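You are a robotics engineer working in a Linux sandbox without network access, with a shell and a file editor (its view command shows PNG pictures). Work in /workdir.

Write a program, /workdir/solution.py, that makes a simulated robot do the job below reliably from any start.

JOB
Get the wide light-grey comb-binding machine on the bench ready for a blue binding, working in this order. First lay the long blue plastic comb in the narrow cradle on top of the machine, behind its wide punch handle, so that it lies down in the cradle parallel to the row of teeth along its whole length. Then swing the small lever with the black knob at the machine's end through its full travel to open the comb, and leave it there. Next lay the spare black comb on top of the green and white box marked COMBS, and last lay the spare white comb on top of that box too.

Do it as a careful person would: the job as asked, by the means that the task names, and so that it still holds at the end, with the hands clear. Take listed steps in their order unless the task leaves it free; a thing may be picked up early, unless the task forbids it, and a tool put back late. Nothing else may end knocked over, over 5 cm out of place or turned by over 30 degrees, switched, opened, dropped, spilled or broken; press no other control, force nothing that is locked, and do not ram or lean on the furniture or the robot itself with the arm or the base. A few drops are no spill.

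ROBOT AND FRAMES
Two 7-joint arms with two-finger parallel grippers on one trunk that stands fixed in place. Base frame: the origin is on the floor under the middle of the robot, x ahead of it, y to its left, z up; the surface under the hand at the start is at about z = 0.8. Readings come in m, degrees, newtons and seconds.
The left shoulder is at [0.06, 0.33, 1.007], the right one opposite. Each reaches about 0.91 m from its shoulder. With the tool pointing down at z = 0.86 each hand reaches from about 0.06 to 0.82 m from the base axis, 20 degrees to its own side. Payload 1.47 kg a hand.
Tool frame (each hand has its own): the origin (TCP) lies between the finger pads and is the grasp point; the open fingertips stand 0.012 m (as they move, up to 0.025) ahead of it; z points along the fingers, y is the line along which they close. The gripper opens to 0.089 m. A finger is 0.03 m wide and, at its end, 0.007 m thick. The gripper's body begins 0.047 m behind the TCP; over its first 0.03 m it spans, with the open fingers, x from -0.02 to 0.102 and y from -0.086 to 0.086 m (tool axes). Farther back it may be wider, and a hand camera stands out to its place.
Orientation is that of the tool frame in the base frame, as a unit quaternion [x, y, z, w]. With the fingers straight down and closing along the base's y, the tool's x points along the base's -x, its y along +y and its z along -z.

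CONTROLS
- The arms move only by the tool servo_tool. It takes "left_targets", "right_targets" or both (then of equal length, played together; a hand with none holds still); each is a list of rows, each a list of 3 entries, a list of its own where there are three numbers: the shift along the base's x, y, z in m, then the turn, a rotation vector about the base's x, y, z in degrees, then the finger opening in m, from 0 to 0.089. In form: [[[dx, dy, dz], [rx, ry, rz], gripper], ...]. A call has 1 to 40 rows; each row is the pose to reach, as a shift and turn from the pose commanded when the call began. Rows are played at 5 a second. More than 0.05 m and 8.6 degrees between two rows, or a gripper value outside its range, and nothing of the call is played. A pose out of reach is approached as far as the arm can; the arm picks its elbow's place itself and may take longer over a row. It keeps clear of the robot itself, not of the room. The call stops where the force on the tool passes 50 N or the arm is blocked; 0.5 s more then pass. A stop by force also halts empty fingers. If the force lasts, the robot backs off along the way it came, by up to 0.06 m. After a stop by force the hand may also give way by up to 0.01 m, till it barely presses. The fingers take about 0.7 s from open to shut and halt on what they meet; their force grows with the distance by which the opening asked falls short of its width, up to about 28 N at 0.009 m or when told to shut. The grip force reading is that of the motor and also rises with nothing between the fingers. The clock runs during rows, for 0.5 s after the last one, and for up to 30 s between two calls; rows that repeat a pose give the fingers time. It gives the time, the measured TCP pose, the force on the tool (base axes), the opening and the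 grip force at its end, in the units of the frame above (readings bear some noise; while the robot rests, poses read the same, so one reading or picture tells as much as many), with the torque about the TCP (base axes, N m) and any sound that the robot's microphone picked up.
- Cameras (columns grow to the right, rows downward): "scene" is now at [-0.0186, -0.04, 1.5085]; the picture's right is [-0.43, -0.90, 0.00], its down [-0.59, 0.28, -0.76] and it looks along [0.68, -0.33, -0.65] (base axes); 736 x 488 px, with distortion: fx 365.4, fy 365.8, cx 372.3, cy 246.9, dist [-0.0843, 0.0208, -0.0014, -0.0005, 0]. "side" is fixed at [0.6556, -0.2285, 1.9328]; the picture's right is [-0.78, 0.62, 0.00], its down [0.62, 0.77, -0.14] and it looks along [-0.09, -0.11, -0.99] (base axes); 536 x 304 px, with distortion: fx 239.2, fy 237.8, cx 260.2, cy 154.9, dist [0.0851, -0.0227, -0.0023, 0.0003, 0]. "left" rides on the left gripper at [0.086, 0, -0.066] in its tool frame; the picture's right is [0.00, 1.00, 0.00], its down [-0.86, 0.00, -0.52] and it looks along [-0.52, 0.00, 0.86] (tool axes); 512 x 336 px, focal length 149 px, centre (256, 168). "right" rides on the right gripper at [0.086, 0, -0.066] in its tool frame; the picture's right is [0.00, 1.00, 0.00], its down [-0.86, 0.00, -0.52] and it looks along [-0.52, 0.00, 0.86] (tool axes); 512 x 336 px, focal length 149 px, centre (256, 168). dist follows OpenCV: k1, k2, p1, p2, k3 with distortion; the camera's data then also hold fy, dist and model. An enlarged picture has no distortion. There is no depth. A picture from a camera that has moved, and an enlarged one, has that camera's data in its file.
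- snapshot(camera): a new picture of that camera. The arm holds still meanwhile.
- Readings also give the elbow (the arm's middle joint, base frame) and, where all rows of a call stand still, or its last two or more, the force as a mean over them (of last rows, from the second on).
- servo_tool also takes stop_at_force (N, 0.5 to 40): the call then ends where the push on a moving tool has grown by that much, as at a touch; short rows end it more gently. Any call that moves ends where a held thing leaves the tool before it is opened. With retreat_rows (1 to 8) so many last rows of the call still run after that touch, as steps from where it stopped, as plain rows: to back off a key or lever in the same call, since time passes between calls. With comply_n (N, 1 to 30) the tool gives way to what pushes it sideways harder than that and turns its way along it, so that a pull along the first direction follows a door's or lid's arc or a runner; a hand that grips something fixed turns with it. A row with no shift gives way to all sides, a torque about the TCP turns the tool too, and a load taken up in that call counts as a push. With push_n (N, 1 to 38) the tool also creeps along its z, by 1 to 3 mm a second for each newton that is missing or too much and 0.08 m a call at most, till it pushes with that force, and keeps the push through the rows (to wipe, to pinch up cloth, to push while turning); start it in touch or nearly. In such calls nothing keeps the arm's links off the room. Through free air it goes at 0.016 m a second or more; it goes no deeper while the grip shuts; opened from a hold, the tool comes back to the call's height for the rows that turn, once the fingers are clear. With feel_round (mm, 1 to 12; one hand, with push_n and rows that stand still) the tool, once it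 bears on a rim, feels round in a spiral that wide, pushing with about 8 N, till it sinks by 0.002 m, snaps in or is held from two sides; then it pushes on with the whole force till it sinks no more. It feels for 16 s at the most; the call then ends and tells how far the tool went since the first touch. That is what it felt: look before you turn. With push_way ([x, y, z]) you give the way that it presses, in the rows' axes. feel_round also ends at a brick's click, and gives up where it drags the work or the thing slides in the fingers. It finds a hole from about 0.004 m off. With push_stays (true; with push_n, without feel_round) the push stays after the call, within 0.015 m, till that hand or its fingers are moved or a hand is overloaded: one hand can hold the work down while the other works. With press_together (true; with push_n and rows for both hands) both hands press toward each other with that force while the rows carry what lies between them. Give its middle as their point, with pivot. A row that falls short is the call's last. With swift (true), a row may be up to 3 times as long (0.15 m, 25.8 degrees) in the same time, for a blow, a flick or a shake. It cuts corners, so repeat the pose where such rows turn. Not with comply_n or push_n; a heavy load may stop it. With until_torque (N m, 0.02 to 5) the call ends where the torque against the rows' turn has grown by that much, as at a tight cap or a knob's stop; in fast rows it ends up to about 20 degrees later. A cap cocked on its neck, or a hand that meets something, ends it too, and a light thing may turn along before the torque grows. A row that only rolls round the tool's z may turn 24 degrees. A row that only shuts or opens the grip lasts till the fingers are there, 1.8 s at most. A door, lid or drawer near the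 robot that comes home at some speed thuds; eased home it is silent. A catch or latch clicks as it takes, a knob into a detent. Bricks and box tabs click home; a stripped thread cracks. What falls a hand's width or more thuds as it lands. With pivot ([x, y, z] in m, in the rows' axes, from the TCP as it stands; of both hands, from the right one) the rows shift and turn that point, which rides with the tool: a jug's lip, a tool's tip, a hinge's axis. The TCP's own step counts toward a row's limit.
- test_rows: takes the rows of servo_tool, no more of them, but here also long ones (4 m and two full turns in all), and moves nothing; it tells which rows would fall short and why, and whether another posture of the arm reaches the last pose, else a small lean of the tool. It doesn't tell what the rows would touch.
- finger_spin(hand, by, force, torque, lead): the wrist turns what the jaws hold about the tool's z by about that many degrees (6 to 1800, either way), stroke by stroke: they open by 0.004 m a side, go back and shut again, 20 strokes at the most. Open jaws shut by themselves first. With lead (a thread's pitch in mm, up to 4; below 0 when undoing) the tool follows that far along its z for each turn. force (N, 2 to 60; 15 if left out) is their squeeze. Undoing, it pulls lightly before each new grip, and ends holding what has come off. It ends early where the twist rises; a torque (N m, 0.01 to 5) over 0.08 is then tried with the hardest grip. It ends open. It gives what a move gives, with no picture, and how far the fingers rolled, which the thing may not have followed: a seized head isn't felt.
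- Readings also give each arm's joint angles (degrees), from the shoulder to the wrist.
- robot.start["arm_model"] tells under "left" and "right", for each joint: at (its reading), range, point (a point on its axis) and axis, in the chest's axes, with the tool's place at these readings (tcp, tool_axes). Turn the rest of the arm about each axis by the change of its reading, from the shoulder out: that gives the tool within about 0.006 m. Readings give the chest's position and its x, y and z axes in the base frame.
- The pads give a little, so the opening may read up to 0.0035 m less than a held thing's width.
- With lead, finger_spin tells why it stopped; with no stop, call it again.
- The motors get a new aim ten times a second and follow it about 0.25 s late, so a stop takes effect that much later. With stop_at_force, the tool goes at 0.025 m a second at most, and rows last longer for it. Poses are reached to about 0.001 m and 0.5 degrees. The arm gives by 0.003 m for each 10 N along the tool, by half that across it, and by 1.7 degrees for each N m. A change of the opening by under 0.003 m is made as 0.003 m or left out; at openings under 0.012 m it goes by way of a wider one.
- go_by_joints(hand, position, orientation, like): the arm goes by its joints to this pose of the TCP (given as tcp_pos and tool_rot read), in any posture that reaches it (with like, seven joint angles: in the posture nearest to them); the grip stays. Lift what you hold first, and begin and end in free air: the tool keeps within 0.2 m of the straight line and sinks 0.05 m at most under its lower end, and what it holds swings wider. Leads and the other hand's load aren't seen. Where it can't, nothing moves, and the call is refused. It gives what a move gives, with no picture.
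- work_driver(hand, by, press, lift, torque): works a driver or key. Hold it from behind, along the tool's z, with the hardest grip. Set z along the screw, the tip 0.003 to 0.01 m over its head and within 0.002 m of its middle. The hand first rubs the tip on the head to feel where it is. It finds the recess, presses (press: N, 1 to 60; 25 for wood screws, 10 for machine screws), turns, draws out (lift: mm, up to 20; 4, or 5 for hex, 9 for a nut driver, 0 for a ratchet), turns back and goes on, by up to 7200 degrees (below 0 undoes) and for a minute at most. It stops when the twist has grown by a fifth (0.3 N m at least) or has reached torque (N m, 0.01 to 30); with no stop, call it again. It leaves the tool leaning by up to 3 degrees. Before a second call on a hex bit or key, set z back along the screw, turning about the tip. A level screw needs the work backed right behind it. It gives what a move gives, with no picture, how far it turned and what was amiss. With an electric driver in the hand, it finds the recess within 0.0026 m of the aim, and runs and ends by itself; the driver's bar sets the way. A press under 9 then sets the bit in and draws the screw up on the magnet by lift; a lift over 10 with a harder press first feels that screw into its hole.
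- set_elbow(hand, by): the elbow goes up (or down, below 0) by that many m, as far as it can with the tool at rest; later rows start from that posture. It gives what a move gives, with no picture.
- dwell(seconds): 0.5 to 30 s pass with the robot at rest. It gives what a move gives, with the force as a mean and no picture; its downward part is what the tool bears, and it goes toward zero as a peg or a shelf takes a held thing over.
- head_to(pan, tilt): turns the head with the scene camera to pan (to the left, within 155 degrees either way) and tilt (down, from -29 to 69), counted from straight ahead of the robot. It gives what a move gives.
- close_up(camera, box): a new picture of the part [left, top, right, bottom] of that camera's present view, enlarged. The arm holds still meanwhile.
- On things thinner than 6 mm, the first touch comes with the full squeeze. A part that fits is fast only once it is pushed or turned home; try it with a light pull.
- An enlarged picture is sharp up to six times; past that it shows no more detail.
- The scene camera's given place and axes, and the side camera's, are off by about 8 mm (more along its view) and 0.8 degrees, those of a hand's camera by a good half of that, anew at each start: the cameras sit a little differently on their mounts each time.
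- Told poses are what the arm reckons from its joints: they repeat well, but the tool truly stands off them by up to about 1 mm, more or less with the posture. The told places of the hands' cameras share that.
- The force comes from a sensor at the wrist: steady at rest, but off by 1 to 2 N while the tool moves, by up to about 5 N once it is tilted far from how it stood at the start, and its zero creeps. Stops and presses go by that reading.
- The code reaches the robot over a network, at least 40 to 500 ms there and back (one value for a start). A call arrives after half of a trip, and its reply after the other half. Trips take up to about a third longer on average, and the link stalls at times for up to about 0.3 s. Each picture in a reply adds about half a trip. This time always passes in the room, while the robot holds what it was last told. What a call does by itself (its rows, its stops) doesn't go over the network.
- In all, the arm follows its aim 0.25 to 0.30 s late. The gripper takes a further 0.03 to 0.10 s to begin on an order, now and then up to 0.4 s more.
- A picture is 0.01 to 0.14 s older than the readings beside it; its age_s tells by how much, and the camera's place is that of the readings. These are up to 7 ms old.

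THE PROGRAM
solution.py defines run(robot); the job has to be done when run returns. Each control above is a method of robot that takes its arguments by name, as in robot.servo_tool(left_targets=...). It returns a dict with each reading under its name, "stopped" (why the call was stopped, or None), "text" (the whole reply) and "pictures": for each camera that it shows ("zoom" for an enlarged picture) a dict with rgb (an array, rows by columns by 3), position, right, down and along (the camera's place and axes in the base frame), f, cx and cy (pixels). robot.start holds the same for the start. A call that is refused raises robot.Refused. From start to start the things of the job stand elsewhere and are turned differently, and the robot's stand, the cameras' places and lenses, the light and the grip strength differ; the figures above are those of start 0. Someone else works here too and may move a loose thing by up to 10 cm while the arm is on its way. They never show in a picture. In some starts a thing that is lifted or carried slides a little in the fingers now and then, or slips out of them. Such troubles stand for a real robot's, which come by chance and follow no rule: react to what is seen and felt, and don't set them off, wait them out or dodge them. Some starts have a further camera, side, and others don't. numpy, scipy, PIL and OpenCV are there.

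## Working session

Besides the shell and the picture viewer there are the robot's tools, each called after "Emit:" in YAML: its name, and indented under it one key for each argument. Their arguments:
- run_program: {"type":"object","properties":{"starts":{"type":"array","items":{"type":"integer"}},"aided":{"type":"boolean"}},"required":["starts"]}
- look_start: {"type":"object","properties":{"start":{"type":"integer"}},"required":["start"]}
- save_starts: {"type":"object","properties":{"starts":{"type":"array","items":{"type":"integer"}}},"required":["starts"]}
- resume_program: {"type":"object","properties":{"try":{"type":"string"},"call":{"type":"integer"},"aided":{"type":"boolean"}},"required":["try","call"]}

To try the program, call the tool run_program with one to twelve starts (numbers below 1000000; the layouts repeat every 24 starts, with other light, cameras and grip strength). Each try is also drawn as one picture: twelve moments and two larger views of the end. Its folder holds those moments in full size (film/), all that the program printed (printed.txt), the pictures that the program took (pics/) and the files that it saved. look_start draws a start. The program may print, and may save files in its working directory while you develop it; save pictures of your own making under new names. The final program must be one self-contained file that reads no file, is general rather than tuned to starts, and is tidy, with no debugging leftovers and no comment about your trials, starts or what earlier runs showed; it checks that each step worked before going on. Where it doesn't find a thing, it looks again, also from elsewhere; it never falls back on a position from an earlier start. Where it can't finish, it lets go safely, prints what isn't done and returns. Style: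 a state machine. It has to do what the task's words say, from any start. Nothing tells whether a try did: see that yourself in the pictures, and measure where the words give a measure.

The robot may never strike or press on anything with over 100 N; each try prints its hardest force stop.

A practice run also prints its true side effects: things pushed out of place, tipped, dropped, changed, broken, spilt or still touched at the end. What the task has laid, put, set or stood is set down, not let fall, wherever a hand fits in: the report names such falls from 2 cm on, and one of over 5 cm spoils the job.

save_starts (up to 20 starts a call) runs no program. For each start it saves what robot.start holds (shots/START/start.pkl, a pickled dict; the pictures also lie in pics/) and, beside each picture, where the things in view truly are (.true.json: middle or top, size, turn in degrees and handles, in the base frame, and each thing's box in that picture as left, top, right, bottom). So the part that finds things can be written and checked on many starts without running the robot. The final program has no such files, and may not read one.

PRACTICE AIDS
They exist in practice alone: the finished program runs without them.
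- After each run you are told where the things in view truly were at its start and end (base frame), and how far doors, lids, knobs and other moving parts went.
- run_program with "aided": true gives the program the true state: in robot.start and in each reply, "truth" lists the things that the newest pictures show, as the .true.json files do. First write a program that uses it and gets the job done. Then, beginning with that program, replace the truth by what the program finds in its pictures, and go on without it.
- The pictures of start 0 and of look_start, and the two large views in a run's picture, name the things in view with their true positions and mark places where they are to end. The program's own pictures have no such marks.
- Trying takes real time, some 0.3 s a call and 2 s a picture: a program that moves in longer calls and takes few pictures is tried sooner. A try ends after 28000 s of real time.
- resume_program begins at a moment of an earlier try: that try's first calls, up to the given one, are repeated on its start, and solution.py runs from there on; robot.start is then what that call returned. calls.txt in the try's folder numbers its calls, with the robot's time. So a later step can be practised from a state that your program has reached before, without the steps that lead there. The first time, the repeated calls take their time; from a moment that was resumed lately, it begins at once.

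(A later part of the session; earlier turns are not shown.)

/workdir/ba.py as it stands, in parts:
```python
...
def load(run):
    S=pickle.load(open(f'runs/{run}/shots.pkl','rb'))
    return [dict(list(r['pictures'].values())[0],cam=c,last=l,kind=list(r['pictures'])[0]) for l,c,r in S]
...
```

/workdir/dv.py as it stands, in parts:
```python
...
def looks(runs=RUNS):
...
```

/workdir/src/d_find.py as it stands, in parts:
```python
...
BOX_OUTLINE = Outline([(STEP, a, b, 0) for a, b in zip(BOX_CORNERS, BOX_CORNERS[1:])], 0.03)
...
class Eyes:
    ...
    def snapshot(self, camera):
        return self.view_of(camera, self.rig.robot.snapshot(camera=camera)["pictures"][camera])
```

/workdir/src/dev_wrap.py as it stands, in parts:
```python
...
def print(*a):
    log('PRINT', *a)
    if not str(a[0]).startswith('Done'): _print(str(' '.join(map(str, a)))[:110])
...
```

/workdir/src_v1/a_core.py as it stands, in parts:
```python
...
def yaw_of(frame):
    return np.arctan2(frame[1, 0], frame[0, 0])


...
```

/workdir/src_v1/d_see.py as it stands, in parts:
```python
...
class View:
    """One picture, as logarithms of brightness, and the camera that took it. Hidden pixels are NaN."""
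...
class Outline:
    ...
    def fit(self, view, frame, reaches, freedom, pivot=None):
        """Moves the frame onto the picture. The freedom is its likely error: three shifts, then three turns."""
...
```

```bash
cd /workdir && cat src/d_see.py src/d_find.py | tail -n +331; cat ed.py
```

```text
Sighting = collections.namedtuple("Sighting", "comb fit shown rings")


def comb_likeness(image, shade):
    """How much each pixel looks like a part of a comb that runs along the rows, from 0 to 1."""
    strips = box_filter(image, 3, 1)
    body = box_filter(np.maximum(image, np.maximum(np.roll(image, 1, 0), np.roll(image, -1, 0))), 1, RING_STEPS + 1)
    plain = box_filter(strips, 1, RING_STEPS + 1)
    standing_out = body - plain + over_flanks(plain, 5)
    gate = np.clip(np.minimum(body - shade.level, standing_out - shade.contrast) / 0.35, 0, 1)
    wave = RING_WAVE[:2 * RING_STEPS] / RING_STEPS
    swing = np.hypot(*(cv2.filter2D(strips, -1, part[None]) for part in (wave.real, wave.imag)))
    swing -= np.fmin(np.roll(swing, 5, 0), np.roll(swing, -5, 0))
    return gate * (1 - shade.rings + shade.rings * np.nan_to_num(np.clip(swing, 0, None) / (np.abs(swing) + 0.05)))


def comb_strip(view, comb, length, width):
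    """Log colours and points round a comb, as the camera faces them: rows across it, columns along it."""
    side = unit(np.cross(comb[:3, 3] - view.camera[:3, 3], comb[:3, 0]))
    along, across = (np.arange(-count, count + 1) * COMB_STEP for count in (length, width))
    points = comb[:3, 3] + along[:, None] * comb[:3, 0] + across[:, None, None] * side
    return view.sample(points), points


def on_plane(view, points, heights):
    """Where the camera's rays through points reach these heights."""
    rays = points - view.camera[:3, 3]
    return view.camera[:3, 3] + rays * ((heights - view.camera[2, 3]) / rays[:, 2])[:, None]


def align_comb(view, comb, shade):
    """Shifts and turns a comb's axis, at its height, onto the middle of what looks like a comb beside it."""
    for _ in range(2):
        logs, points = comb_strip(view, comb, COMB_STEPS // 2, 12)
        likeness = ndimage.gaussian_filter1d(np.nan_to_num(comb_likeness(shade.of(logs), shade)), 1.2, axis=0)
        ends = np.array(list(itertools.product(np.arange(8, 16.1, 0.25), repeat=2)))
        rows = np.linspace(ends[:, 0], ends[:, 1], COMB_STEPS, axis=1)
        scores = ndimage.map_coordinates(likeness, [rows, np.broadcast_to(np.arange(COMB_STEPS), rows.shape)], order=2)
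        best = ends[np.argmax(scores.mean(1) - 1e-4 * np.sum((ends - 12) ** 2, 1))] - 12
        axis = points[12, [0, -1]]
        first, last = on_plane(view, axis + np.outer(best, points[13, 0] - points[12, 0]), axis[:, 2])
        comb = lying_pose((first + last) / 2, last - first)
    return comb


def slide_comb(view, comb, shade, reach):
    """The best sighting of a comb that may be shifted along its axis by up to this reach."""
    margin = round(reach / COMB_STEP)
    logs, points = comb_strip(view, comb, COMB_STEPS // 2 + margin, 7)
    likeness = comb_likeness(shade.of(logs), shade)[7]
    weights = np.where(np.isfinite(likeness), squareness(view, comb, points[7]), 0) / COMB_STEPS
    shown = np.convolve(weights, np.ones(COMB_STEPS), "valid")
    like = np.convolve(weights * np.nan_to_num(likeness), np.ones(COMB_STEPS), "valid")
    rings = np.max([np.abs(np.correlate(weights * ripple(logs[row:row + 3, :, 1]), RING_WAVE, "valid"))
                    for row in (4, 6, 8)], 0)
    shifts = np.arange(-margin, margin + 1) * COMB_STEP
    fits = like - 0.4 * shown + 0.2 * rings
    best = np.argmax(ndimage.gaussian_filter1d(fits, 1.5, mode="nearest") - 0.15 * np.abs(shifts))
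    return Sighting(comb @ pose(shifts[best] * X), fits[best], shown[best], rings[best] / max(shown[best], 0.01))


def squareness(view, comb, points):
    """1 where the camera looks square at a comb, 0 where it looks along it."""
    return 1 - (unit(points - view.camera[:3, 3]) @ comb[:3, 0]) ** 2


def ripple(rows):
    """What varies from ring to ring along some rows, scaled to about 1."""
    values = rows.mean(0, keepdims=True)
    return np.nan_to_num(np.tanh((values - box_filter(values, 1, RING_STEPS + 1))[0] / 0.06) / 0.6)


def ring_offset(view, comb, shade):
    """How far along a comb's axis, by under half their pitch, the rings nearest to the camera stand off."""
    logs, points = comb_strip(view, comb, COMB_STEPS // 2, 1)
    weights = np.isfinite(logs).all((0, 2)) * squareness(view, comb, points[1]) ** 6
    wave = np.sum(weights * ripple(shade.of(logs)) * RING_WAVE) / max(weights.sum(), 2 * RING_STEPS)
    DBG.append(('wave', abs(wave)))
    return np.angle(wave) / (2 * np.pi) * RING_PITCH if abs(wave) > 0.5 else 0.0


def track_comb(view, comb, shade):
    """The comb's place refined in a view from close by, or None if it is not there."""
    line = align_comb(view, comb, shade)
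    sighting = slide_comb(view, line, shade, 0.07)
    DBG.append(('track', sighting.fit, sighting.shown, apart(sighting.comb, line) * 100, apart(line, comb) * 100))
    unmoved = apart(sighting.comb, line) < 0.025 and apart(line, comb) < 0.01
    if unmoved and sighting.fit > 0.35 * max(sighting.shown, 0.15):
        return line @ pose(ring_offset(view, line, shade) * X)
    return None


def paleness(view, comb):
    """By how much a comb's row of rings gets brighter than the darker of its sides: a white one does, even in shade."""
    grey = comb_strip(view, comb, COMB_STEPS // 2, 9)[0][..., 1]
    swings = np.nan_to_num(grey - box_filter(grey, 1, RING_STEPS + 1)) @ RING_WAVE
    row = 5 + np.argmax(np.abs(swings[5:14]))
    peaks = ndimage.maximum_filter1d(np.nan_to_num(grey[row]), RING_STEPS + 1)
    over = (peaks - np.fmin(grey[row - 5], grey[row + 5]))[np.isfinite(grey[row])]
    return np.nanmedian(over) if np.isfinite(over).any() else 0.0


def whiteness(view, comb):
    """Above 0 where a comb's middle is whiter than both its surroundings, unlike a strip of bench between shadows."""
    rows = seen_mean(comb_strip(view, comb, COMB_STEPS // 2, 20)[0].min(-1), 1, 0.3)
    sides = np.fmax.reduce([rows[:15], rows[-15:]], 1)
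    return np.nan_to_num(3 * (rows[19:22].max() - sides.max() - 0.06), nan=-1)


def blackness(view, comb):
    """How dark a comb's rings get, less its paleness: shadows and the gaps of a white comb are never so dark."""
    grey = comb_strip(view, comb, COMB_STEPS // 2, 2)[0].max(-1).min(0)
    troughs = ndimage.minimum_filter1d(np.nan_to_num(grey, nan=np.inf), RING_STEPS + 1)[np.isfinite(grey)]
    return np.log(46) - np.median(troughs) - paleness(view, comb) if len(troughs) else -1.0


# For each comb: a value of log colours that is high on it, the least such value, the least by which it exceeds
# what lies to both its sides, how much its rings count beside that, and a test that is above 0 for its colour.
Shade = collections.namedtuple("Shade", "of level contrast rings tone")
SHADES = {"blue": Shade(lambda logs: logs[..., 2] - logs[..., 0], 0.3, 0.2, 0, lambda view, comb: 0),
          "black": Shade(lambda logs: -logs.max(-1), -np.log(125), 0.15, 0.3, blackness),
          "white": Shade(lambda logs: logs.min(-1), np.log(85), -0.8, 1, paleness)}
# A white comb that has fallen may show only its back: a plain bar, much like the binder's and the box's edges.
WHITE_BACK = Shade(lambda logs: 3 * logs.min(-1), 3 * np.log(120), 0.1, 0, whiteness)


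def find_comb(view, shade, middle, radius, oddness, least_shown, last_seen):
    """The comb of this shade within about a radius of a point, or None.

    oddness rates the ways in which it may rest. On the line where it was last seen, less evidence will do.
    """
    def rate(image):
        return box_filter(np.nan_to_num(comb_likeness(image, shade) - 0.3), 1, COMB_STEPS)

    def at_heights(ends, heights):
        first, last = on_plane(view, ends, np.array(heights))
        return slide_comb(view, lying_pose((first + last) / 2, last - first), shade, 0.1)

    found = []
    for line in scan(view, shade.of, middle, radius + 0.16, COMB_STEP, np.radians(range(0, 180, 2)), rate, 4):
        ends = comb_points(align_comb(view, line, shade))
        sightings = [at_heights(ends, heights) for heights in itertools.product(LYING_HEIGHTS, repeat=2)]
        comb, fit, shown, rings = max(sightings, key=lambda sighting: sighting.fit - oddness(sighting.comb))
        tone = shade.tone(view, comb)
        expected = last_seen is not None and in_line(last_seen, comb, 0.01)
        least_fit, least_tone = (0.3, -0.9) if expected else (0.42, -0.15)
        DBG.append(('comb', fit, shown, rings, tone))
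        if shown > least_shown and fit > least_fit * shown and rings > 0.55 * shade.rings and tone > least_tone:
            score = fit - oddness(comb) + min(tone, 0.4) / 3 + shade.rings * min(rings, 0.7) + 0.3 * expected
            found.append((score, comb))
    return max(found, key=lambda entry: entry[0])[1] if found else None


PALM = np.array([(x, y, -0.062, 0.018) for x in (-0.02, 0.02) for y in (-0.05, 0.05)])
CRADLE_HULL = np.array([(0, side, RAIL_Z, 0.016) for side in FRONT_RAIL[:, 1]])
TRAY_HULL, DECK_HULL, BOX_HULL = (np.array([(*corner, 0.004) for corner in itertools.product(*corners.T)])
                                  for corners in (TRAY, DECK, BOX))
BOW_HULLS = [np.linspace((*first, 0.01), (*last, 0.01), 12) for first, last in zip(PUNCH_BOW, PUNCH_BOW[1:])]


class Eyes:
    """The cameras. The robot's own parts are blanked out of every view."""

    def __init__(self, rig):
        self.rig = rig
        self.first_views = {hand: (View(rig.robot.start["pictures"][hand]), rig.tool(hand)) for hand in HANDS}
        self.mounts, self.mount_support = {hand: np.eye(4) for hand in HANDS}, {hand: 0.4 for hand in HANDS}

    def close_up(self, hand, points):
        """An enlarged picture from a hand's camera that takes in these points as far as it can."""
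        view, tool = self.first_views[hand]
        size = np.array(view.logs.shape[1::-1])
        pixels = np.clip(view.project(place(tool, local(self.rig.tool(hand), points))), 0, size)
        half = size / 2 * np.clip(((np.ptp(pixels, axis=0) + 24) / size).max(), 0.25, 1)
        middle = np.clip((pixels.min(0) + pixels.max(0)) / 2, half, size - half)
        box = np.concatenate([middle - half, middle + half]).round().astype(int).tolist()
        return self.rig.robot.close_up(camera=hand, box=box)["pictures"]["zoom"]

    def calibrate(self, hand):
        """Finds how a hand's camera really sits from where it sees the open fingers, unless that is well known."""
        if self.mount_support[hand] > 0.7:
            return
        tool, outline = self.rig.tool(hand), finger_outline(self.rig.width(hand))
        view = View(self.close_up(hand, place(tool, 1.15 * outline.lasts)))
        fit = outline.fit(view, tool, (0.01, 0.006, 0.003, 0.0015, 0.001), [0.004] * 6, view.camera)
        DBG.append(('mount', fit.support, fit.seen))
        if fit.support > self.mount_support[hand]:
            self.mounts[hand] = np.linalg.inv(fit.frame @ np.linalg.inv(tool) @ view.camera) @ view.camera
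            self.mount_support[hand] = fit.support

    def view_of(self, camera, picture):
        rig = self.rig
        if camera in HANDS:
            fingers = np.split(finger_spheres(rig.width(camera)) + [0, 0, 0, 0.001], 2)
            return View(picture, self.mounts[camera]).without([*fingers, PALM], rig.tool(camera))
        view = View(picture)
        for hand, arm in rig.arms.items():
            links = np.column_stack([arm.link_spheres(arm.link_frames(rig.posture(hand)))[0], arm.spheres[:, 3]])
            view = view.without([links[arm.sphere_links == link] for link in set(arm.sphere_links)])
            view = view.without([hand_spheres(rig.width(hand))], rig.tool(hand))
        return view

    def look(self, hand, points):
        return self.view_of(hand, self.close_up(hand, points))

    def snapshot(self, camera):
        return self.view_of(camera, self.rig.robot.snapshot(camera=camera)["pictures"][camera])
def sub(path, old, new):
    s=open(path).read(); assert s.count(old)==1,(path,old,s.count(old)); open(path,'w').write(s.replace(old,new))
def cut(path, a, b, new):
    s=open(path).read(); i=s.index(a); j=s.index(b,i) if b else len(s); open(path,'w').write(s[:i]+new+s[j:])
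A,B,C,D,F,J,W=['/workdir/src/'+n+'.py' for n in('a_core','b_plan','c_rig','d_see','d_find','e_job','dev_wrap')]
```

```bash
cd /workdir && ls runs/024_start9 && grep -n "STATE\|PRINT\|TRUE" runs/024_start9/log.txt | tail -60; cat runs/024_start9/printed.txt
```

```text
calls.txt
film
film.png
log.txt
looks.pkl
pics
printed.txt
solution.py
11:STATE find_things blue 31 
21:STATE locate blue 54 
25:STATE approach blue 62 
30:STATE take blue 70 
39:STATE carry blue 85 
44:STATE aim blue 95 
52:PRINT lay: sabotage
53:STATE recover blue 110 
55:STATE put_back blue 114 
67:STATE locate_target blue 140 
68:STATE measure_binder blue 140 
73:   TRUE blue off [-320.    1. -162.] tilt 0
75:STATE locate blue 150 
79:STATE approach blue 156 
85:STATE take blue 167 
96:STATE carry blue 186 
101:STATE aim blue 195 
103:STATE lay blue 195 
112:STATE locate blue 213 
115:   TRUE blue off [ -4.  -1. -88.] tilt 0
119:STATE swing_lever lever 222 
134:STATE locate black 264 
144:STATE approach black 279 
149:STATE take black 292 
155:PRINT take: the fingers did not come down beside the comb
156:STATE recover black 303 
159:STATE locate black 309 
163:   TRUE black off [ 92. -17.   0.] tilt 0
170:STATE approach black 326 
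178:STATE take black 349 
189:STATE carry black 369 
191:PRINT carry: the left arm was stopped on its way: stopped (left hand): the held thing left the tool; the commanded pose is now the measured one
192:STATE recover black 371 
195:STATE locate black 377 
199:   TRUE black off [-125.  156.   60.] tilt 0
205:STATE locate white 395 
210:STATE approach white 405 
212:STATE make_room white 405 
227:STATE locate white 440 
230:   TRUE white off [-15. -26.   0.] tilt 0
235:STATE approach white 448 
240:STATE take white 460 
251:STATE carry white 479 
259:PRINT lay: sabotage
260:STATE recover white 495 
262:STATE put_back white 500 
270:STATE locate_target white 514 
273:   TRUE white off [-3.  1.  0.] tilt 0
276:STATE locate white 523 
282:STATE approach white 530 
287:STATE take white 543 
298:STATE carry white 562 
300:STATE lay white 565 
310:STATE locate white 582 
316:STATE review None 589 
319:STATE finish None 598 
323:PRINT Done: laying the blue comb in the cradle
324:PRINT Done: swinging the lever through its travel
325:PRINT Done: laying the black comb on the box
326:PRINT Done: laying the white comb on the box
lay: sabotage
take: the fingers did not come down beside the comb
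carry: the left arm was stopped on its way: stopped (left hand): the held thing left the tool; the commanded p
lay: sabotage
```

```bash
cd /workdir && awk '/STATE approach black/{f=1} f' runs/024_start15/log.txt | head -120 | cut -c1-230
```

```text
STATE approach black 346 
  plan_grasp #33 ('right', 1.52, 0.06, [-30.0, 0.0]) 
  . 355.2 servo r [0.5375, -0.7255, 1.0617] F [0.5, -0.7, -0.3] w 0.0256  
  . 357.6 go_by r [0.5441, -0.7103, 0.9775] F [1.5, -0.2, -0.8] w 0.0256 1.8 
  . 359.7 go_by r [0.543, -0.6307, 0.8931] F [1.5, -0.6, -0.7] w 0.0256 2.0 
  track_comb #34 [1.8, 0.4, 0.0, 0.2, 0.0] track[0.57,0.83,0.0,0.36] wave[0.82]
STATE take black 361 
  . 363.7 servo r [0.5393, -0.6577, 0.8497] F [1.1, 0.0, -1.2] w 0.0256  
  . 365.6 servo r [0.5406, -0.6566, 0.8492] F [1.3, 0.0, -1.4] w 0.0256  
  . 367.5 servo r [0.5405, -0.6566, 0.8493] F [1.0, -0.1, -1.6] w 0.0256  
  . 370.4 servo r [0.54, -0.6649, 0.8367] F [1.1, -0.3, -1.1] w 0.0256  
  . 373.3 servo r [0.54, -0.6679, 0.8292] F [1.0, 0.0, -0.8] w 0.0256  stopped in row 11 (right hand): the force on the tool changed by as much as was asked; the commanded pose now lies on the row's li
  feel -3.1
  . 375.2 servo r [0.5402, -0.6662, 0.8312] F [1.3, -0.1, -1.0] w 0.0256  
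  track_comb #35 [1.4, -0.8, 0.0, 0.7, 0.0] track[0.33,0.54,0.0,0.24] wave[0.77]
  . 377.9 servo r [0.5402, -0.6665, 0.8313] F [1.1, 0.0, -1.0] w 0.0121  
  . 379.4 servo r [0.5398, -0.6668, 0.901] F [1.4, -0.4, -1.3] w 0.0121  
STATE carry black 379 
  . 381.3 go_by r [0.6543, -0.6378, 0.9623] F [1.4, -0.2, -1.1] w 0.0124 1.5 
  . 385.0 servo r [0.6542, -0.6378, 0.9118] F [1.3, -0.2, -1.1] w 0.0121  
  . 387.7 servo r [0.6535, -0.6381, 0.8965] F [1.2, 0.1, -1.1] w 0.0121  
  . 389.1 servo r [0.6537, -0.6379, 0.8957] F [1.2, -0.4, -0.4] w 0.0121  stopped in row 4 (right hand): the force on the tool changed by as much as was asked; the commanded pose now lies on the row's lin
  feel 3.6
PRINT lay: sabotage
STATE recover black 390 
  . 394.8 servo r [0.6534, -0.6379, 0.9658] F [1.5, -0.1, -1.4] w 0.0121  
STATE put_back black 395 
  . 396.6 go_by r [0.5384, -0.6666, 0.902] F [1.4, 0.0, -1.0] w 0.0121 1.2 
  . 400.4 servo r [0.5383, -0.6668, 0.8523] F [1.3, 0.3, -1.0] w 0.0121  
  . 403.3 servo r [0.5388, -0.666, 0.8369] F [1.4, -0.3, -1.1] w 0.0121  
  . 404.8 servo r [0.5391, -0.6662, 0.836] F [1.0, -0.2, -0.7] w 0.0121  stopped in row 5 (right hand): the force on the tool changed by as much as was asked; the commanded pose now lies on the row's lin
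  feel 3.9
  . 407.4 servo r [0.538, -0.6662, 0.8359] F [1.2, -0.2, -1.0] w 0.0167  
  . 408.8 servo r [0.5379, -0.6659, 0.9056] F [1.1, -0.4, -1.5] w 0.0167  
STATE locate_target black 409 
  . 412.8 go_by r [0.5727, -0.6791, 1.0032] F [0.8, -0.7, -0.7] w 0.0167 1.6 
  . 415.0 go_by r [0.6056, -0.6527, 1.1105] F [0.2, -0.8, 0.0] w 0.0167 2.8 
  . 417.9 servo r [0.6055, -0.6527, 1.11] F [0.1, -0.9, 0.1] w 0.0887  
  find_box #36 [-1.1, -3.3, 0.0, 0.1, 0.0] box[0.99,1.0,0.95]
STATE locate black 419 
  . 423.4 go_by r [0.5381, -0.721, 1.066] F [-0.3, -0.9, -0.2] w 0.0887 1.1 
  find_comb #37 ('black', [0.2, 2.5, 0.0, 0.3, 0.0]) comb[0.7,0.95,0.91,1.21]
  find_box #38 None box[0.98,0.57,0.99] box[0.7,0.67,0.79]
  find_comb #39 ('blue', None) comb[0.34,0.45,0.77,0.0] comb[0.34,0.46,0.8,0.0]
  find_comb #40 ('white', [0.6, 3.8, 0.0, -0.0, 0.0]) comb[0.7,0.94,1.11,0.47]
STATE approach black 424 
  plan_grasp #40 ('right', 1.52, 0.06, [-30.0, 0.0]) 
  . 433.9 servo r [0.5383, -0.7212, 1.0658] F [0.4, -0.7, 0.0] w 0.0256  
  . 436.2 go_by r [0.5413, -0.7109, 0.9793] F [1.7, -0.4, -0.8] w 0.0256 0.3 
  . 438.4 go_by r [0.5415, -0.6311, 0.8929] F [1.4, -0.2, -1.2] w 0.0256 0.7 
  track_comb #41 [2.2, -0.1, 0.0, 0.6, 0.0] track[0.58,0.83,0.0,0.36] wave[0.88]
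STATE take black 440 
  . 442.3 servo r [0.5375, -0.6578, 0.8489] F [1.6, -0.2, -1.1] w 0.0256  
  . 444.3 servo r [0.5384, -0.6584, 0.8498] F [1.3, -0.3, -1.3] w 0.0256  
  . 446.2 servo r [0.538, -0.6576, 0.8489] F [1.3, -0.2, -1.2] w 0.0256  
  . 448.9 servo r [0.5381, -0.6667, 0.8363] F [1.1, -0.5, -0.9] w 0.0256  
  . 451.8 servo r [0.5382, -0.6702, 0.829] F [1.2, -0.5, -0.9] w 0.0256  stopped in row 12 (right hand): the force on the tool changed by as much as was asked; the commanded pose now lies on the row's li
  feel -3.7
  . 453.8 servo r [0.5386, -0.669, 0.8312] F [1.5, -0.7, -1.4] w 0.0256  
  track_comb #42 [1.8, 1.0, 0.0, -0.1, 0.0] track[0.33,0.5,0.0,0.3] wave[0.83]
  . 456.7 servo r [0.5385, -0.669, 0.8311] F [1.5, -0.7, -1.3] w 0.0121  
  . 458.4 servo r [0.5384, -0.6685, 0.9017] F [2.1, -0.2, -1.3] w 0.0121  
STATE carry black 458 
  . 460.2 go_by r [0.6628, -0.6357, 0.9619] F [1.1, -0.5, -1.2] w 0.0121 0.5 
STATE lay black 461 
  . 463.9 servo r [0.6623, -0.6363, 0.9124] F [1.2, -0.1, -1.2] w 0.0121  
  . 466.9 servo r [0.6619, -0.6361, 0.897] F [1.3, 0.1, -1.3] w 0.0121  
  . 469.4 servo r [0.6618, -0.6361, 0.8911] F [1.4, -0.2, -0.5] w 0.0121  stopped in row 10 (right hand): the force on the tool changed by as much as was asked; the commanded pose now lies on the row's li
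  feel -0.9
  contrast 0.66
  . 472.1 servo r [0.6619, -0.6361, 0.8912] F [1.6, 0.0, -1.2] w 0.0167  
  . 473.5 servo r [0.6626, -0.6355, 0.9608] F [1.3, -0.2, -1.6] w 0.0167  
STATE locate black 474 
  . 477.9 go_by r [0.5961, -0.6503, 1.1213] F [0.4, -0.8, -0.1] w 0.0167 2.0 
  . 480.6 servo r [0.5962, -0.6499, 1.1211] F [0.4, -0.7, 0.3] w 0.0887  
  find_comb #44 ('black', [-0.1, -2.9, 0.0, -0.3, 0.0]) comb[0.68,0.95,0.88,0.61]
  find_box #45 [-2.6, 0.8, 0.0, -0.1, 0.0] box[0.79,0.93,0.93]
  find_comb #46 ('white', [0.5, 1.4, 0.0, -0.3, 0.0]) comb[0.7,0.95,1.11,0.44] comb[0.37,0.7,0.91,0.37]
STATE locate white 482 
  . 491.1 go_by r [0.5617, -0.6882, 1.0902] F [0.2, -0.7, -0.5] w 0.0887 0.7 
  . 493.3 go_by r [0.5215, -0.72, 1.0615] F [0.6, -0.3, -0.1] w 0.0887 1.6 
  find_comb #47 ('white', [0.5, 4.1, 0.0, -0.1, 0.0]) comb[0.7,0.94,1.11,0.46] comb[0.65,0.94,0.96,0.48]
  find_box #48 None box[0.91,0.43,0.97] box[0.5,0.5,0.88]
  find_comb #49 ('black', [0.2, 1.5, 0.0, -0.4, 0.0]) comb[0.65,0.91,0.8,0.48] comb[0.43,0.92,0.75,0.87]
STATE approach white 494 
  plan_grasp #49 None 
STATE make_room white 494 
  plan_grasp #49 ('right', 2.4, -0.0, [10.0, 0.0]) 
  plan_drag #49 ('right', 0.38, -0.05, [0.0, 0.0]) 
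  . 508.1 servo r [0.5216, -0.72, 1.0616] F [0.1, -0.7, -0.4] w 0.0  
  . 510.9 go_by r [0.5841, -0.7707, 0.9063] F [0.6, -0.8, 0.0] w 0.0 0.9 
  track_comb #50 [-1.4, 2.6, 0.0, -0.2, 0.0] track[0.36,0.55,0.0,0.18] wave[0.99]
  . 514.9 servo r [0.5823, -0.7685, 0.8559] F [0.7, -0.5, 0.0] w 0.0  
  . 516.8 servo r [0.5823, -0.7686, 0.8563] F [0.5, -0.6, 0.0] w 0.0  
  . 518.7 servo r [0.5824, -0.7685, 0.8563] F [0.5, -0.7, 0.1] w 0.0  
  . 521.6 servo r [0.5825, -0.7687, 0.8409] F [0.4, -0.7, -0.2] w 0.0  
  . 523.9 servo r [0.5823, -0.768, 0.836] F [0.5, -0.7, 0.2] w 0.0  stopped in row 8 (right hand): the force on the tool changed by as much as was asked; the commanded pose now lies on the row's lin
  feel -0.3
  . 526.4 servo r [0.5729, -0.7628, 0.836] F [1.4, -1.0, 3.5] w 0.0  
  . 528.0 servo r [0.5712, -0.7618, 0.9035] F [0.6, -0.7, 0.1] w 0.0  
STATE locate white 528 
  . 532.3 go_by r [0.5123, -0.7124, 1.0624] F [0.6, -0.7, -0.2] w 0.0 2.9 
  . 535.2 servo r [0.5122, -0.7124, 1.0621] F [0.3, -0.6, -0.3] w 0.0887  
   TRUE white off [-11.   6.   0.] tilt 0
  find_comb #51 ('white', [0.9, 4.4, 0.0, -0.2, 0.0]) comb[0.68,0.94,1.04,0.38] comb[0.26,0.81,0.16,0.41]
  find_box #52 None box[0.99,0.4,0.99] box[0.55,0.47,0.6]
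  find_comb #53 ('blue', None) 
  find_comb #54 ('black', [-0.1, 1.2, 0.0, 0.1, 0.0]) comb[0.63,0.92,0.78,0.61] comb[0.31,0.54,0.77,0.45]
STATE approach white 536 
  plan_grasp #54 ('right', 2.42, -0.0, [10.0, 0.0]) 
  . 545.9 servo r [0.5122, -0.7124, 1.0622] F [0.2, -0.5, 0.0] w 0.0256  
  . 548.6 go_by r [0.573, -0.7317, 0.8984] F [-0.2, -1.0, 0.4] w 0.0256 1.8 
  track_comb #55 [-1.5, 2.3, 0.0, -0.4, 0.0] track[0.39,0.57,0.0,0.24] wave[1.0]
STATE take white 550 
  . 552.5 servo r [0.5719, -0.7193, 0.849] F [0.1, -0.6, 0.1] w 0.0256  
  . 554.5 servo r [0.5708, -0.7202, 0.8492] F [-0.2, -1.0, 0.1] w 0.0256  
  . 557.2 servo r [0.5718, -0.7178, 0.8351] F [-0.2, -0.7, 0.4] w 0.0256  
  . 560.2 servo r [0.5708, -0.7165, 0.8273] F [-0.2, -0.9, 0.6] w 0.0256  stopped in row 12 (right hand): the force on the tool changed by as much as was asked; the commanded pose now lies on the row's li
  feel -2.5
  . 562.1 servo r [0.571, -0.7165, 0.8296] F [0.0, -1.1, 0.2] w 0.0256  
```

```bash
cd /workdir && python3 - <<'E'
import pickle, numpy as np
np.set_printoptions(precision=4, suppress=True)
d=pickle.load(open('runs/024_start15/looks.pkl','rb'))
last=None
for i,l in enumerate(d['log']):
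    b=l['true'].get('box')
    if b is None: continue
    v=np.r_[b[:2,3],np.degrees(np.arctan2(b[1,0],b[0,0]))]
    if last is None or np.abs(v-last).max()>1e-4: print(i,l['state'],l['step'],l['readings']['t'],v)
    last=v
E
sed -n 1,400p runs/024_start15/log.txt | awk '/STATE approach black/{exit} {print}' | cut -c1-200 | tail -150 | grep -n "STATE\|find_box\|PRINT\|feel"
```

```text
0 survey None 0.0 [ 0.672 -0.691 90.   ]
36 locate_target black 419.0 [ 0.683 -0.689 93.   ]
64 take white 661.9 [ 0.683 -0.69  93.   ]
1:STATE carry blue 83 
5:STATE aim blue 93 
13:  feel -2.6
14:PRINT lay: sabotage
15:STATE recover blue 108 
17:STATE put_back blue 112 
26:  feel 2.4
29:STATE locate_target blue 138 
30:STATE measure_binder blue 138 
37:STATE locate blue 148 
41:STATE approach blue 154 
46:STATE take blue 164 
52:  feel -2.4
57:PRINT take: the blue comb is not in the fingers
58:STATE recover blue 182 
61:STATE locate blue 188 
67:STATE approach blue 196 
72:STATE take blue 206 
78:  feel -2.5
82:PRINT take: the blue comb is not where it was
83:STATE recover blue 221 
86:STATE locate blue 227 
95:STATE approach blue 241 
100:STATE take blue 253 
104:  feel -2.5
109:STATE carry blue 268 
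113:STATE aim blue 278 
115:STATE lay blue 278 
121:  feel -2.3
124:STATE locate blue 295 
130:STATE swing_lever lever 304 
141:STATE locate black 333 
148:  find_box #31 None box[0.98,0.6,0.96] box[0.78,0.67,0.96]
```

```bash
cd /workdir && cat sv.py | head -40; python3 - <<'E'
import pickle, numpy as np, sys
sys.argv=['x']
exec(open('src/a_core.py').read()+open('src/b_plan.py').read()+open('src/c_rig.py').read()+open('src/d_see.py').read()+open('src/d_find.py').read())
DBG=[]
np.set_printoptions(precision=3, suppress=True)
d=pickle.load(open('runs/024_start15/looks.pkl','rb'))
old=d['log'][0]['true']['box']; new=d['log'][36]['true']['box']
for i,l in enumerate(d['log'][:40]):
    if l['hand']=='scene': continue
    v=View(l['pic'], l['mounts'][l['hand']])
    out=[]
    for g in (old,new):
        f=BOX_OUTLINE.fit(v,g,(0.015,0.01,0.005),[0.01,0.01,0.001,0,0,0.06])
        out.append((round(f.support,2),round(f.seen,2),np.r_[f.frame[:2,3],np.degrees(yaw_of(f.frame))]))
    if out[0][1]>0.2: print(i,l['state'],l['step'],l['readings']['t'],out)
E
```

```text
import sys,pickle,cv2,numpy as np
ims=[]
for a in sys.argv[1:]:
    run,i=a.split(':')
    d=pickle.load(open(f'runs/{run}/looks.pkl','rb'))['log'][int(i)]
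    im=np.ascontiguousarray(d['pic']['rgb'][...,::-1]);im=cv2.resize(im,(736,483),interpolation=cv2.INTER_CUBIC)
    cv2.putText(im,a,(5,15),0,0.5,(0,0,255),1);ims.append(im)
while len(ims)%2 and len(ims)>1: ims.append(ims[0]*0)
cv2.imwrite('v/sv.png',np.vstack([np.hstack(ims[i:i+2]) for i in range(0,len(ims),2)]))
1 survey None 0.0 [(np.float64(0.78), np.float64(1.0), array([ 0.674, -0.697, 89.601])), (np.float64(0.78), np.float64(1.0), array([ 0.675, -0.697, 89.74 ]))]
2 measure_binder None 25.2 [(np.float64(0.91), np.float64(1.0), array([ 0.671, -0.697, 89.827])), (np.float64(0.91), np.float64(1.0), array([ 0.671, -0.696, 89.901]))]
3 find_things blue 33.6 [(np.float64(0.97), np.float64(1.0), array([ 0.675, -0.693, 89.55 ])), (np.float64(0.97), np.float64(1.0), array([ 0.675, -0.693, 89.568]))]
10 measure_binder blue 147.8 [(np.float64(0.9), np.float64(1.0), array([ 0.671, -0.696, 89.867])), (np.float64(0.91), np.float64(1.0), array([ 0.671, -0.696, 89.93 ]))]
12 locate blue 154.1 [(np.float64(0.98), np.float64(0.37), array([ 0.669, -0.695, 89.816])), (np.float64(0.85), np.float64(0.33), array([ 0.689, -0.695, 90.038]))]
27 locate blue 304.1 [(np.float64(0.9), np.float64(1.0), array([ 0.67 , -0.694, 89.939])), (np.float64(0.93), np.float64(1.0), array([ 0.67 , -0.694, 90.012]))]
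28 swing_lever lever 314.4 [(np.float64(0.51), np.float64(1.0), array([ 0.683, -0.686, 96.14 ])), (np.float64(0.5), np.float64(1.0), array([ 0.692, -0.684, 94.326]))]
29 swing_lever lever 332.6 [(np.float64(0.78), np.float64(1.0), array([ 0.672, -0.701, 89.205])), (np.float64(0.7), np.float64(1.0), array([ 0.688, -0.69 , 95.413]))]
30 locate black 346.5 [(np.float64(0.99), np.float64(0.4), array([ 0.675, -0.69 , 89.541])), (np.float64(0.32), np.float64(0.37), array([ 0.687, -0.686, 95.245]))]
31 locate black 346.5 [(np.float64(0.87), np.float64(0.6), array([ 0.675, -0.691, 89.5  ])), (np.float64(0.41), np.float64(0.57), array([ 0.688, -0.69 , 95.125]))]
33 locate black 346.5 [(np.float64(0.86), np.float64(0.53), array([ 0.675, -0.69 , 89.528])), (np.float64(0.28), np.float64(0.47), array([ 0.688, -0.688, 95.661]))]
34 approach black 360.8 [(np.float64(0.99), np.float64(0.27), array([ 0.671, -0.691, 89.636])), (np.float64(0.84), np.float64(0.27), array([ 0.689, -0.689, 90.093]))]
36 locate_target black 419.0 [(np.float64(0.36), np.float64(1.0), array([ 0.675, -0.69 , 87.74 ])), (np.float64(0.99), np.float64(1.0), array([ 0.686, -0.69 , 93.144]))]
37 locate black 424.5 [(np.float64(0.9), np.float64(0.43), array([ 0.685, -0.689, 93.045])), (np.float64(0.91), np.float64(0.43), array([ 0.685, -0.689, 93.056]))]
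38 locate black 424.5 [(np.float64(0.62), np.float64(0.6), array([ 0.678, -0.691, 89.113])), (np.float64(0.92), np.float64(0.57), array([ 0.686, -0.691, 93.025]))]
```

```bash
cd /workdir && python3 - <<'E'
import pickle, numpy as np, glob
np.set_printoptions(precision=4, suppress=True)
for p in sorted(glob.glob('runs/0[12]*/looks.pkl')):
    try: d=pickle.load(open(p,'rb'))
    except Exception as e: print(p,'ERR'); continue
    if not isinstance(d,dict) or 'log' not in d: continue
    out=[]
    for name in ('box','binder'):
        last=None
        for i,l in enumerate(d['log']):
            b=l.get('true',{}).get(name)
            if b is None or not isinstance(b,np.ndarray) or b.shape!=(4,4): continue
            v=np.r_[b[:2,3]*1000,np.degrees(np.arctan2(b[1,0],b[0,0]))]
            if last is not None and np.abs(v-last).max()>1.5: out.append((name,i,l.get('state'),l.get('step'),(v-last).round(1).tolist()))
            last=v
    if out: print(p,out)
E
```

```text
runs/013_start6/looks.pkl ERR
runs/024_start15/looks.pkl [('box', 36, 'locate_target', 'black', [11.0, 2.0, 3.0])]
```

View /workdir/runs/024_start15/film.png

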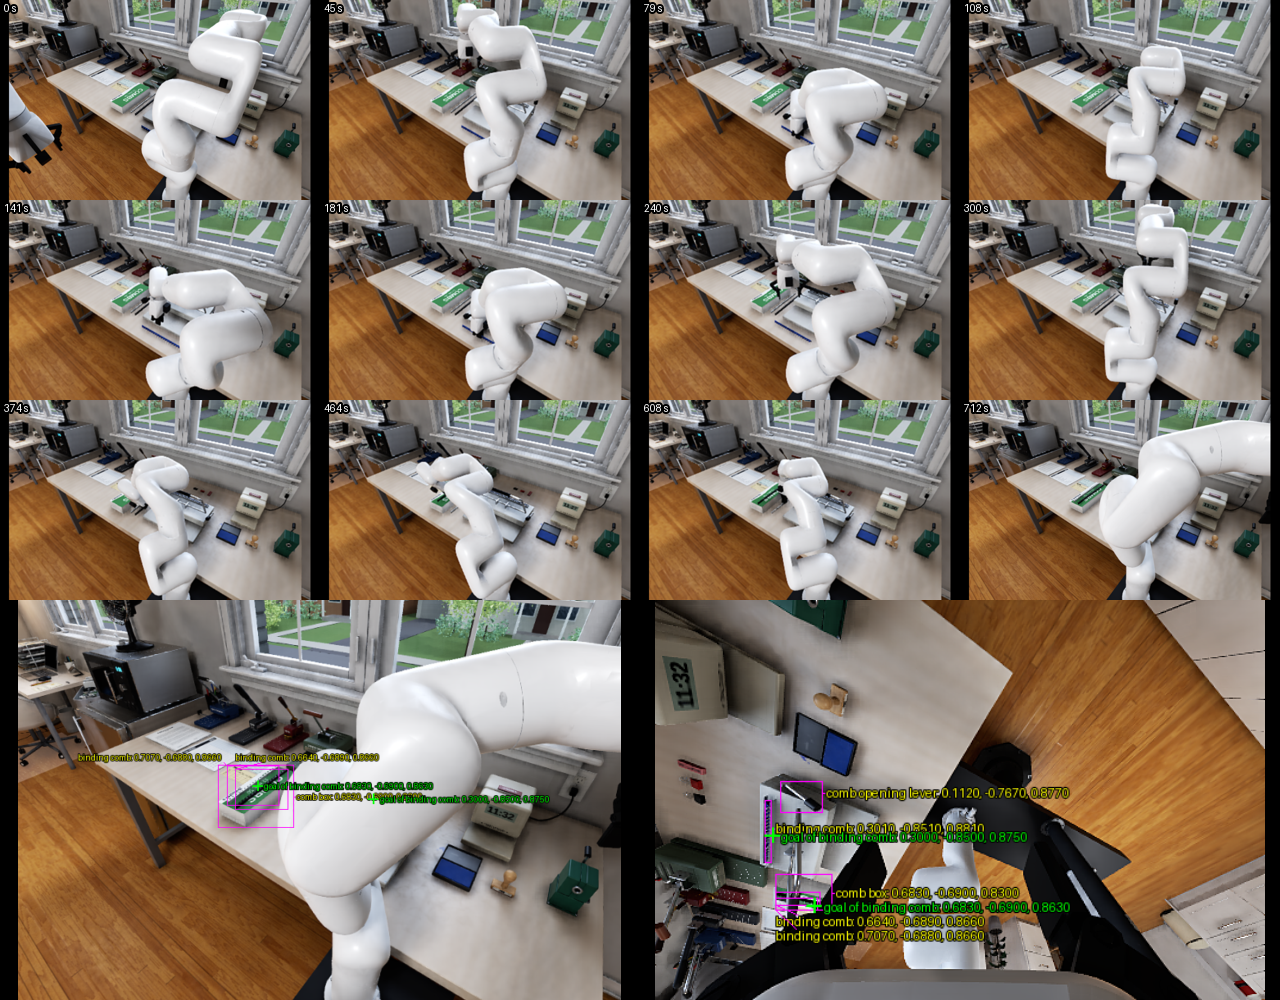

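```bash
cd /workdir && awk '$0 ~ /3[6-9][0-9]\.[0-9]|40[0-9]\./' runs/024_start15/calls.txt | cut -c1-150 | head -60; head -5 runs/024_start15/calls.txt
```

```text
199 360.8 s dwell
200 360.9 s close_up
201 363.7 s servo_tool
202 364.8 s dwell
203 365.6 s servo_tool
204 366.7 s dwell
205 367.5 s servo_tool
206 368.6 s dwell
207 370.4 s servo_tool
208 373.3 s servo_tool
209 374.4 s dwell
210 375.2 s servo_tool
211 376.3 s dwell
212 376.4 s close_up
213 377.9 s servo_tool
214 379.4 s servo_tool
215 381.3 s go_by_joints
216 382.4 s dwell
217 385.0 s servo_tool
218 386.1 s dwell
219 387.7 s servo_tool
220 389.1 s servo_tool
221 390.2 s dwell
222 391.3 s dwell
223 394.8 s servo_tool
224 396.6 s go_by_joints
225 397.7 s dwell
226 400.4 s servo_tool
227 401.4 s dwell
228 403.3 s servo_tool
229 404.8 s servo_tool
230 405.9 s dwell
231 407.4 s servo_tool
232 408.8 s servo_tool
1 0.1 s close_up
2 0.5 s close_up
3 18.8 s go_by_joints
4 20.9 s go_by_joints
5 22.0 s dwell
```

```bash
cd /workdir && cat > solution.py <<'E'
def run(robot):
    print({k: robot.start[k] for k in ("t", "right_tcp_pos", "right_tool_rot", "right_grip_width")})
    for cam in ("right", "scene"):
        r = robot.snapshot(camera=cam)
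        for t in r["truth"]:
            if t["name"] in ("comb box", "binding comb"):
                print(cam, t["name"], t.get("centre"), t.get("yaw"), t.get("tilt"))
E
```

```text
(no output)
```

Emit:
resume_program:
  try: "024_start15"
  call: 216
  aided: true

```text
start 15: the program ran to its end; ended at 383 s after 2 calls; force stops 0; side effects: comb black is still touched; picture: runs/025_start15/film.png
truly, at the start (base frame, m): binding comb middle [0.3, -0.53, 0.806], turned 0.0 degrees; comb cradle top [0.3, -0.85, 0.875], turned 180.0 degrees; comb opening lever middle [0.112, -0.84, 0.928], turned to 0.0 degrees (shut 0.0, open 70.0); binding comb middle [0.54, -0.72, 0.806], turned -90.0 degrees; comb box middle [0.672, -0.691, 0.83], turned 90.0 degrees; binding comb middle [0.58, -0.72, 0.806], turned -90.0 degrees; comb binder lever middle [0.3, -0.691, 1.011], turned to -0.0 degrees (shut 0.0, open 55.0); ink pad middle [-0.02, -0.786, 0.808], turned -180.0 degrees; time stamp print bar middle [-0.07, -1.036, 0.952], slid to -0.0 (shut 0.0, open 0.002); comb binder middle [0.3, -0.735, 0.846], turned 180.0 degrees; rubber stamp middle [-0.15, -0.776, 0.839], turned 180.0 degrees; time stamp machine middle [-0.07, -1.001, 0.875], turned 180.0 degrees
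truly, at the end (base frame, m): binding comb middle [0.301, -0.851, 0.881], turned 0.0 degrees; comb cradle top [0.3, -0.85, 0.875], turned 180.0 degrees; comb opening lever middle [0.112, -0.767, 0.877], turned to 70.0 degrees (shut 0.0, open 70.0); binding comb middle [0.65, -0.688, 0.915], turned -94.0 degrees; comb box middle [0.683, -0.689, 0.83], turned 93.0 degrees; binding comb middle [0.58, -0.72, 0.806], turned -90.0 degrees; time card middle [0.86, -0.756, 0.801], turned 180.0 degrees; blank check middle [0.86, -0.846, 0.801], turned 180.0 degrees; comb binder lever middle [0.3, -0.691, 1.011], turned to -0.0 degrees (shut 0.0, open 55.0); comb binder middle [0.3, -0.735, 0.846], turned 180.0 degrees; check writer lever middle [0.67, -1.041, 0.973], turned to -0.0 degrees (shut 0.0, open 55.0)
truly, parts that move: comb opening lever turns from 0 (shut) to 70 (open) degrees: 0 at the start, 0 to 70 on the way, 70 at the end; comb binder lever turns from 0 (shut) to 55 (open) degrees: -0 at the start, -0 to -0 on the way, -0 at the end; time stamp print bar slides from 0 (shut) to 2 (open) mm: -0 at the start, -0 to -0 on the way, -0 at the end; check writer lever turns from 0 (shut) to 55 (open) degrees: -0 at the start, -0 to -0 on the way, -0 at the end; bench window right crank turns from 0 (shut) to 1440 (open) degrees: 0 at the start, 0 to 0 on the way, 0 at the end; sharpener crank turns from 0 (shut) to 360 (open) degrees: 0 at the start, 0 to 0 on the way, 0 at the end
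{'t': 382.4, 'right_tcp_pos': [0.6541, -0.6378, 0.9622], 'right_tool_rot': [-0.68, 0.686, -0.183, -0.183], 'right_grip_width': 0.0124}
right binding comb [0.301, -0.851, 0.881] 0.0 0
right binding comb [0.65, -0.688, 0.915] -94.0 19
right comb box [0.683, -0.689, 0.83] 93.0 0
right binding comb [0.58, -0.72, 0.806] -90.0 0
scene binding comb [0.301, -0.851, 0.881] 0.0 0
scene binding comb [0.65, -0.688, 0.915] -94.0 19
scene comb box [0.683, -0.689, 0.83] 93.0 0
scene binding comb [0.58, -0.72, 0.806] -90.0 0
```

Emit:
resume_program:
  try: "024_start15"
  call: 214
  aided: true

```text
start 15: the program ran to its end; ended at 380 s after 2 calls; force stops 0; side effects: comb black is still touched; picture: runs/026_start15/film.png
truly, at the start (base frame, m): binding comb middle [0.3, -0.53, 0.806], turned 0.0 degrees; comb cradle top [0.3, -0.85, 0.875], turned 180.0 degrees; comb opening lever middle [0.112, -0.84, 0.928], turned to 0.0 degrees (shut 0.0, open 70.0); binding comb middle [0.54, -0.72, 0.806], turned -90.0 degrees; comb box middle [0.672, -0.691, 0.83], turned 90.0 degrees; binding comb middle [0.58, -0.72, 0.806], turned -90.0 degrees; comb binder lever middle [0.3, -0.691, 1.011], turned to -0.0 degrees (shut 0.0, open 55.0); ink pad middle [-0.02, -0.786, 0.808], turned -180.0 degrees; time stamp print bar middle [-0.07, -1.036, 0.952], slid to -0.0 (shut 0.0, open 0.002); comb binder middle [0.3, -0.735, 0.846], turned 180.0 degrees; rubber stamp middle [-0.15, -0.776, 0.839], turned 180.0 degrees; time stamp machine middle [-0.07, -1.001, 0.875], turned 180.0 degrees
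truly, at the end (base frame, m): binding comb middle [0.301, -0.851, 0.881], turned 0.0 degrees; comb cradle top [0.3, -0.85, 0.875], turned 180.0 degrees; comb opening lever middle [0.112, -0.767, 0.877], turned to 70.0 degrees (shut 0.0, open 70.0); binding comb middle [0.54, -0.717, 0.854], turned -90.0 degrees; comb box middle [0.672, -0.691, 0.83], turned 90.0 degrees; binding comb middle [0.58, -0.72, 0.806], turned -90.0 degrees; comb binder lever middle [0.3, -0.691, 1.011], turned to -0.0 degrees (shut 0.0, open 55.0); comb binder middle [0.3, -0.735, 0.846], turned 180.0 degrees; time card middle [0.86, -0.756, 0.801], turned 180.0 degrees; blank check middle [0.86, -0.846, 0.801], turned 180.0 degrees; check writer lever middle [0.67, -1.041, 0.973], turned to -0.0 degrees (shut 0.0, open 55.0); check writer middle [0.67, -1.051, 0.842], turned 180.0 degrees
truly, parts that move: comb opening lever turns from 0 (shut) to 70 (open) degrees: 0 at the start, 0 to 70 on the way, 70 at the end; comb binder lever turns from 0 (shut) to 55 (open) degrees: -0 at the start, -0 to -0 on the way, -0 at the end; time stamp print bar slides from 0 (shut) to 2 (open) mm: -0 at the start, -0 to -0 on the way, -0 at the end; check writer lever turns from 0 (shut) to 55 (open) degrees: -0 at the start, -0 to -0 on the way, -0 at the end; bench window right crank turns from 0 (shut) to 1440 (open) degrees: 0 at the start, 0 to 0 on the way, 0 at the end; sharpener crank turns from 0 (shut) to 360 (open) degrees: 0 at the start, 0 to 0 on the way, 0 at the end
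{'t': 379.4, 'right_tcp_pos': [0.5398, -0.6667, 0.9008], 'right_tool_rot': [0.685, -0.681, 0.181, 0.182], 'right_grip_width': 0.0121}
right binding comb [0.301, -0.851, 0.881] 0.0 0
right binding comb [0.54, -0.716, 0.853] -90.0 20
right comb box [0.672, -0.691, 0.83] 90.0 0
right binding comb [0.58, -0.72, 0.806] -90.0 0
scene binding comb [0.301, -0.851, 0.881] 0.0 0
scene binding comb [0.54, -0.717, 0.854] -90.0 20
scene comb box [0.672, -0.691, 0.83] 90.0 0
scene binding comb [0.58, -0.72, 0.806] -90.0 0
```

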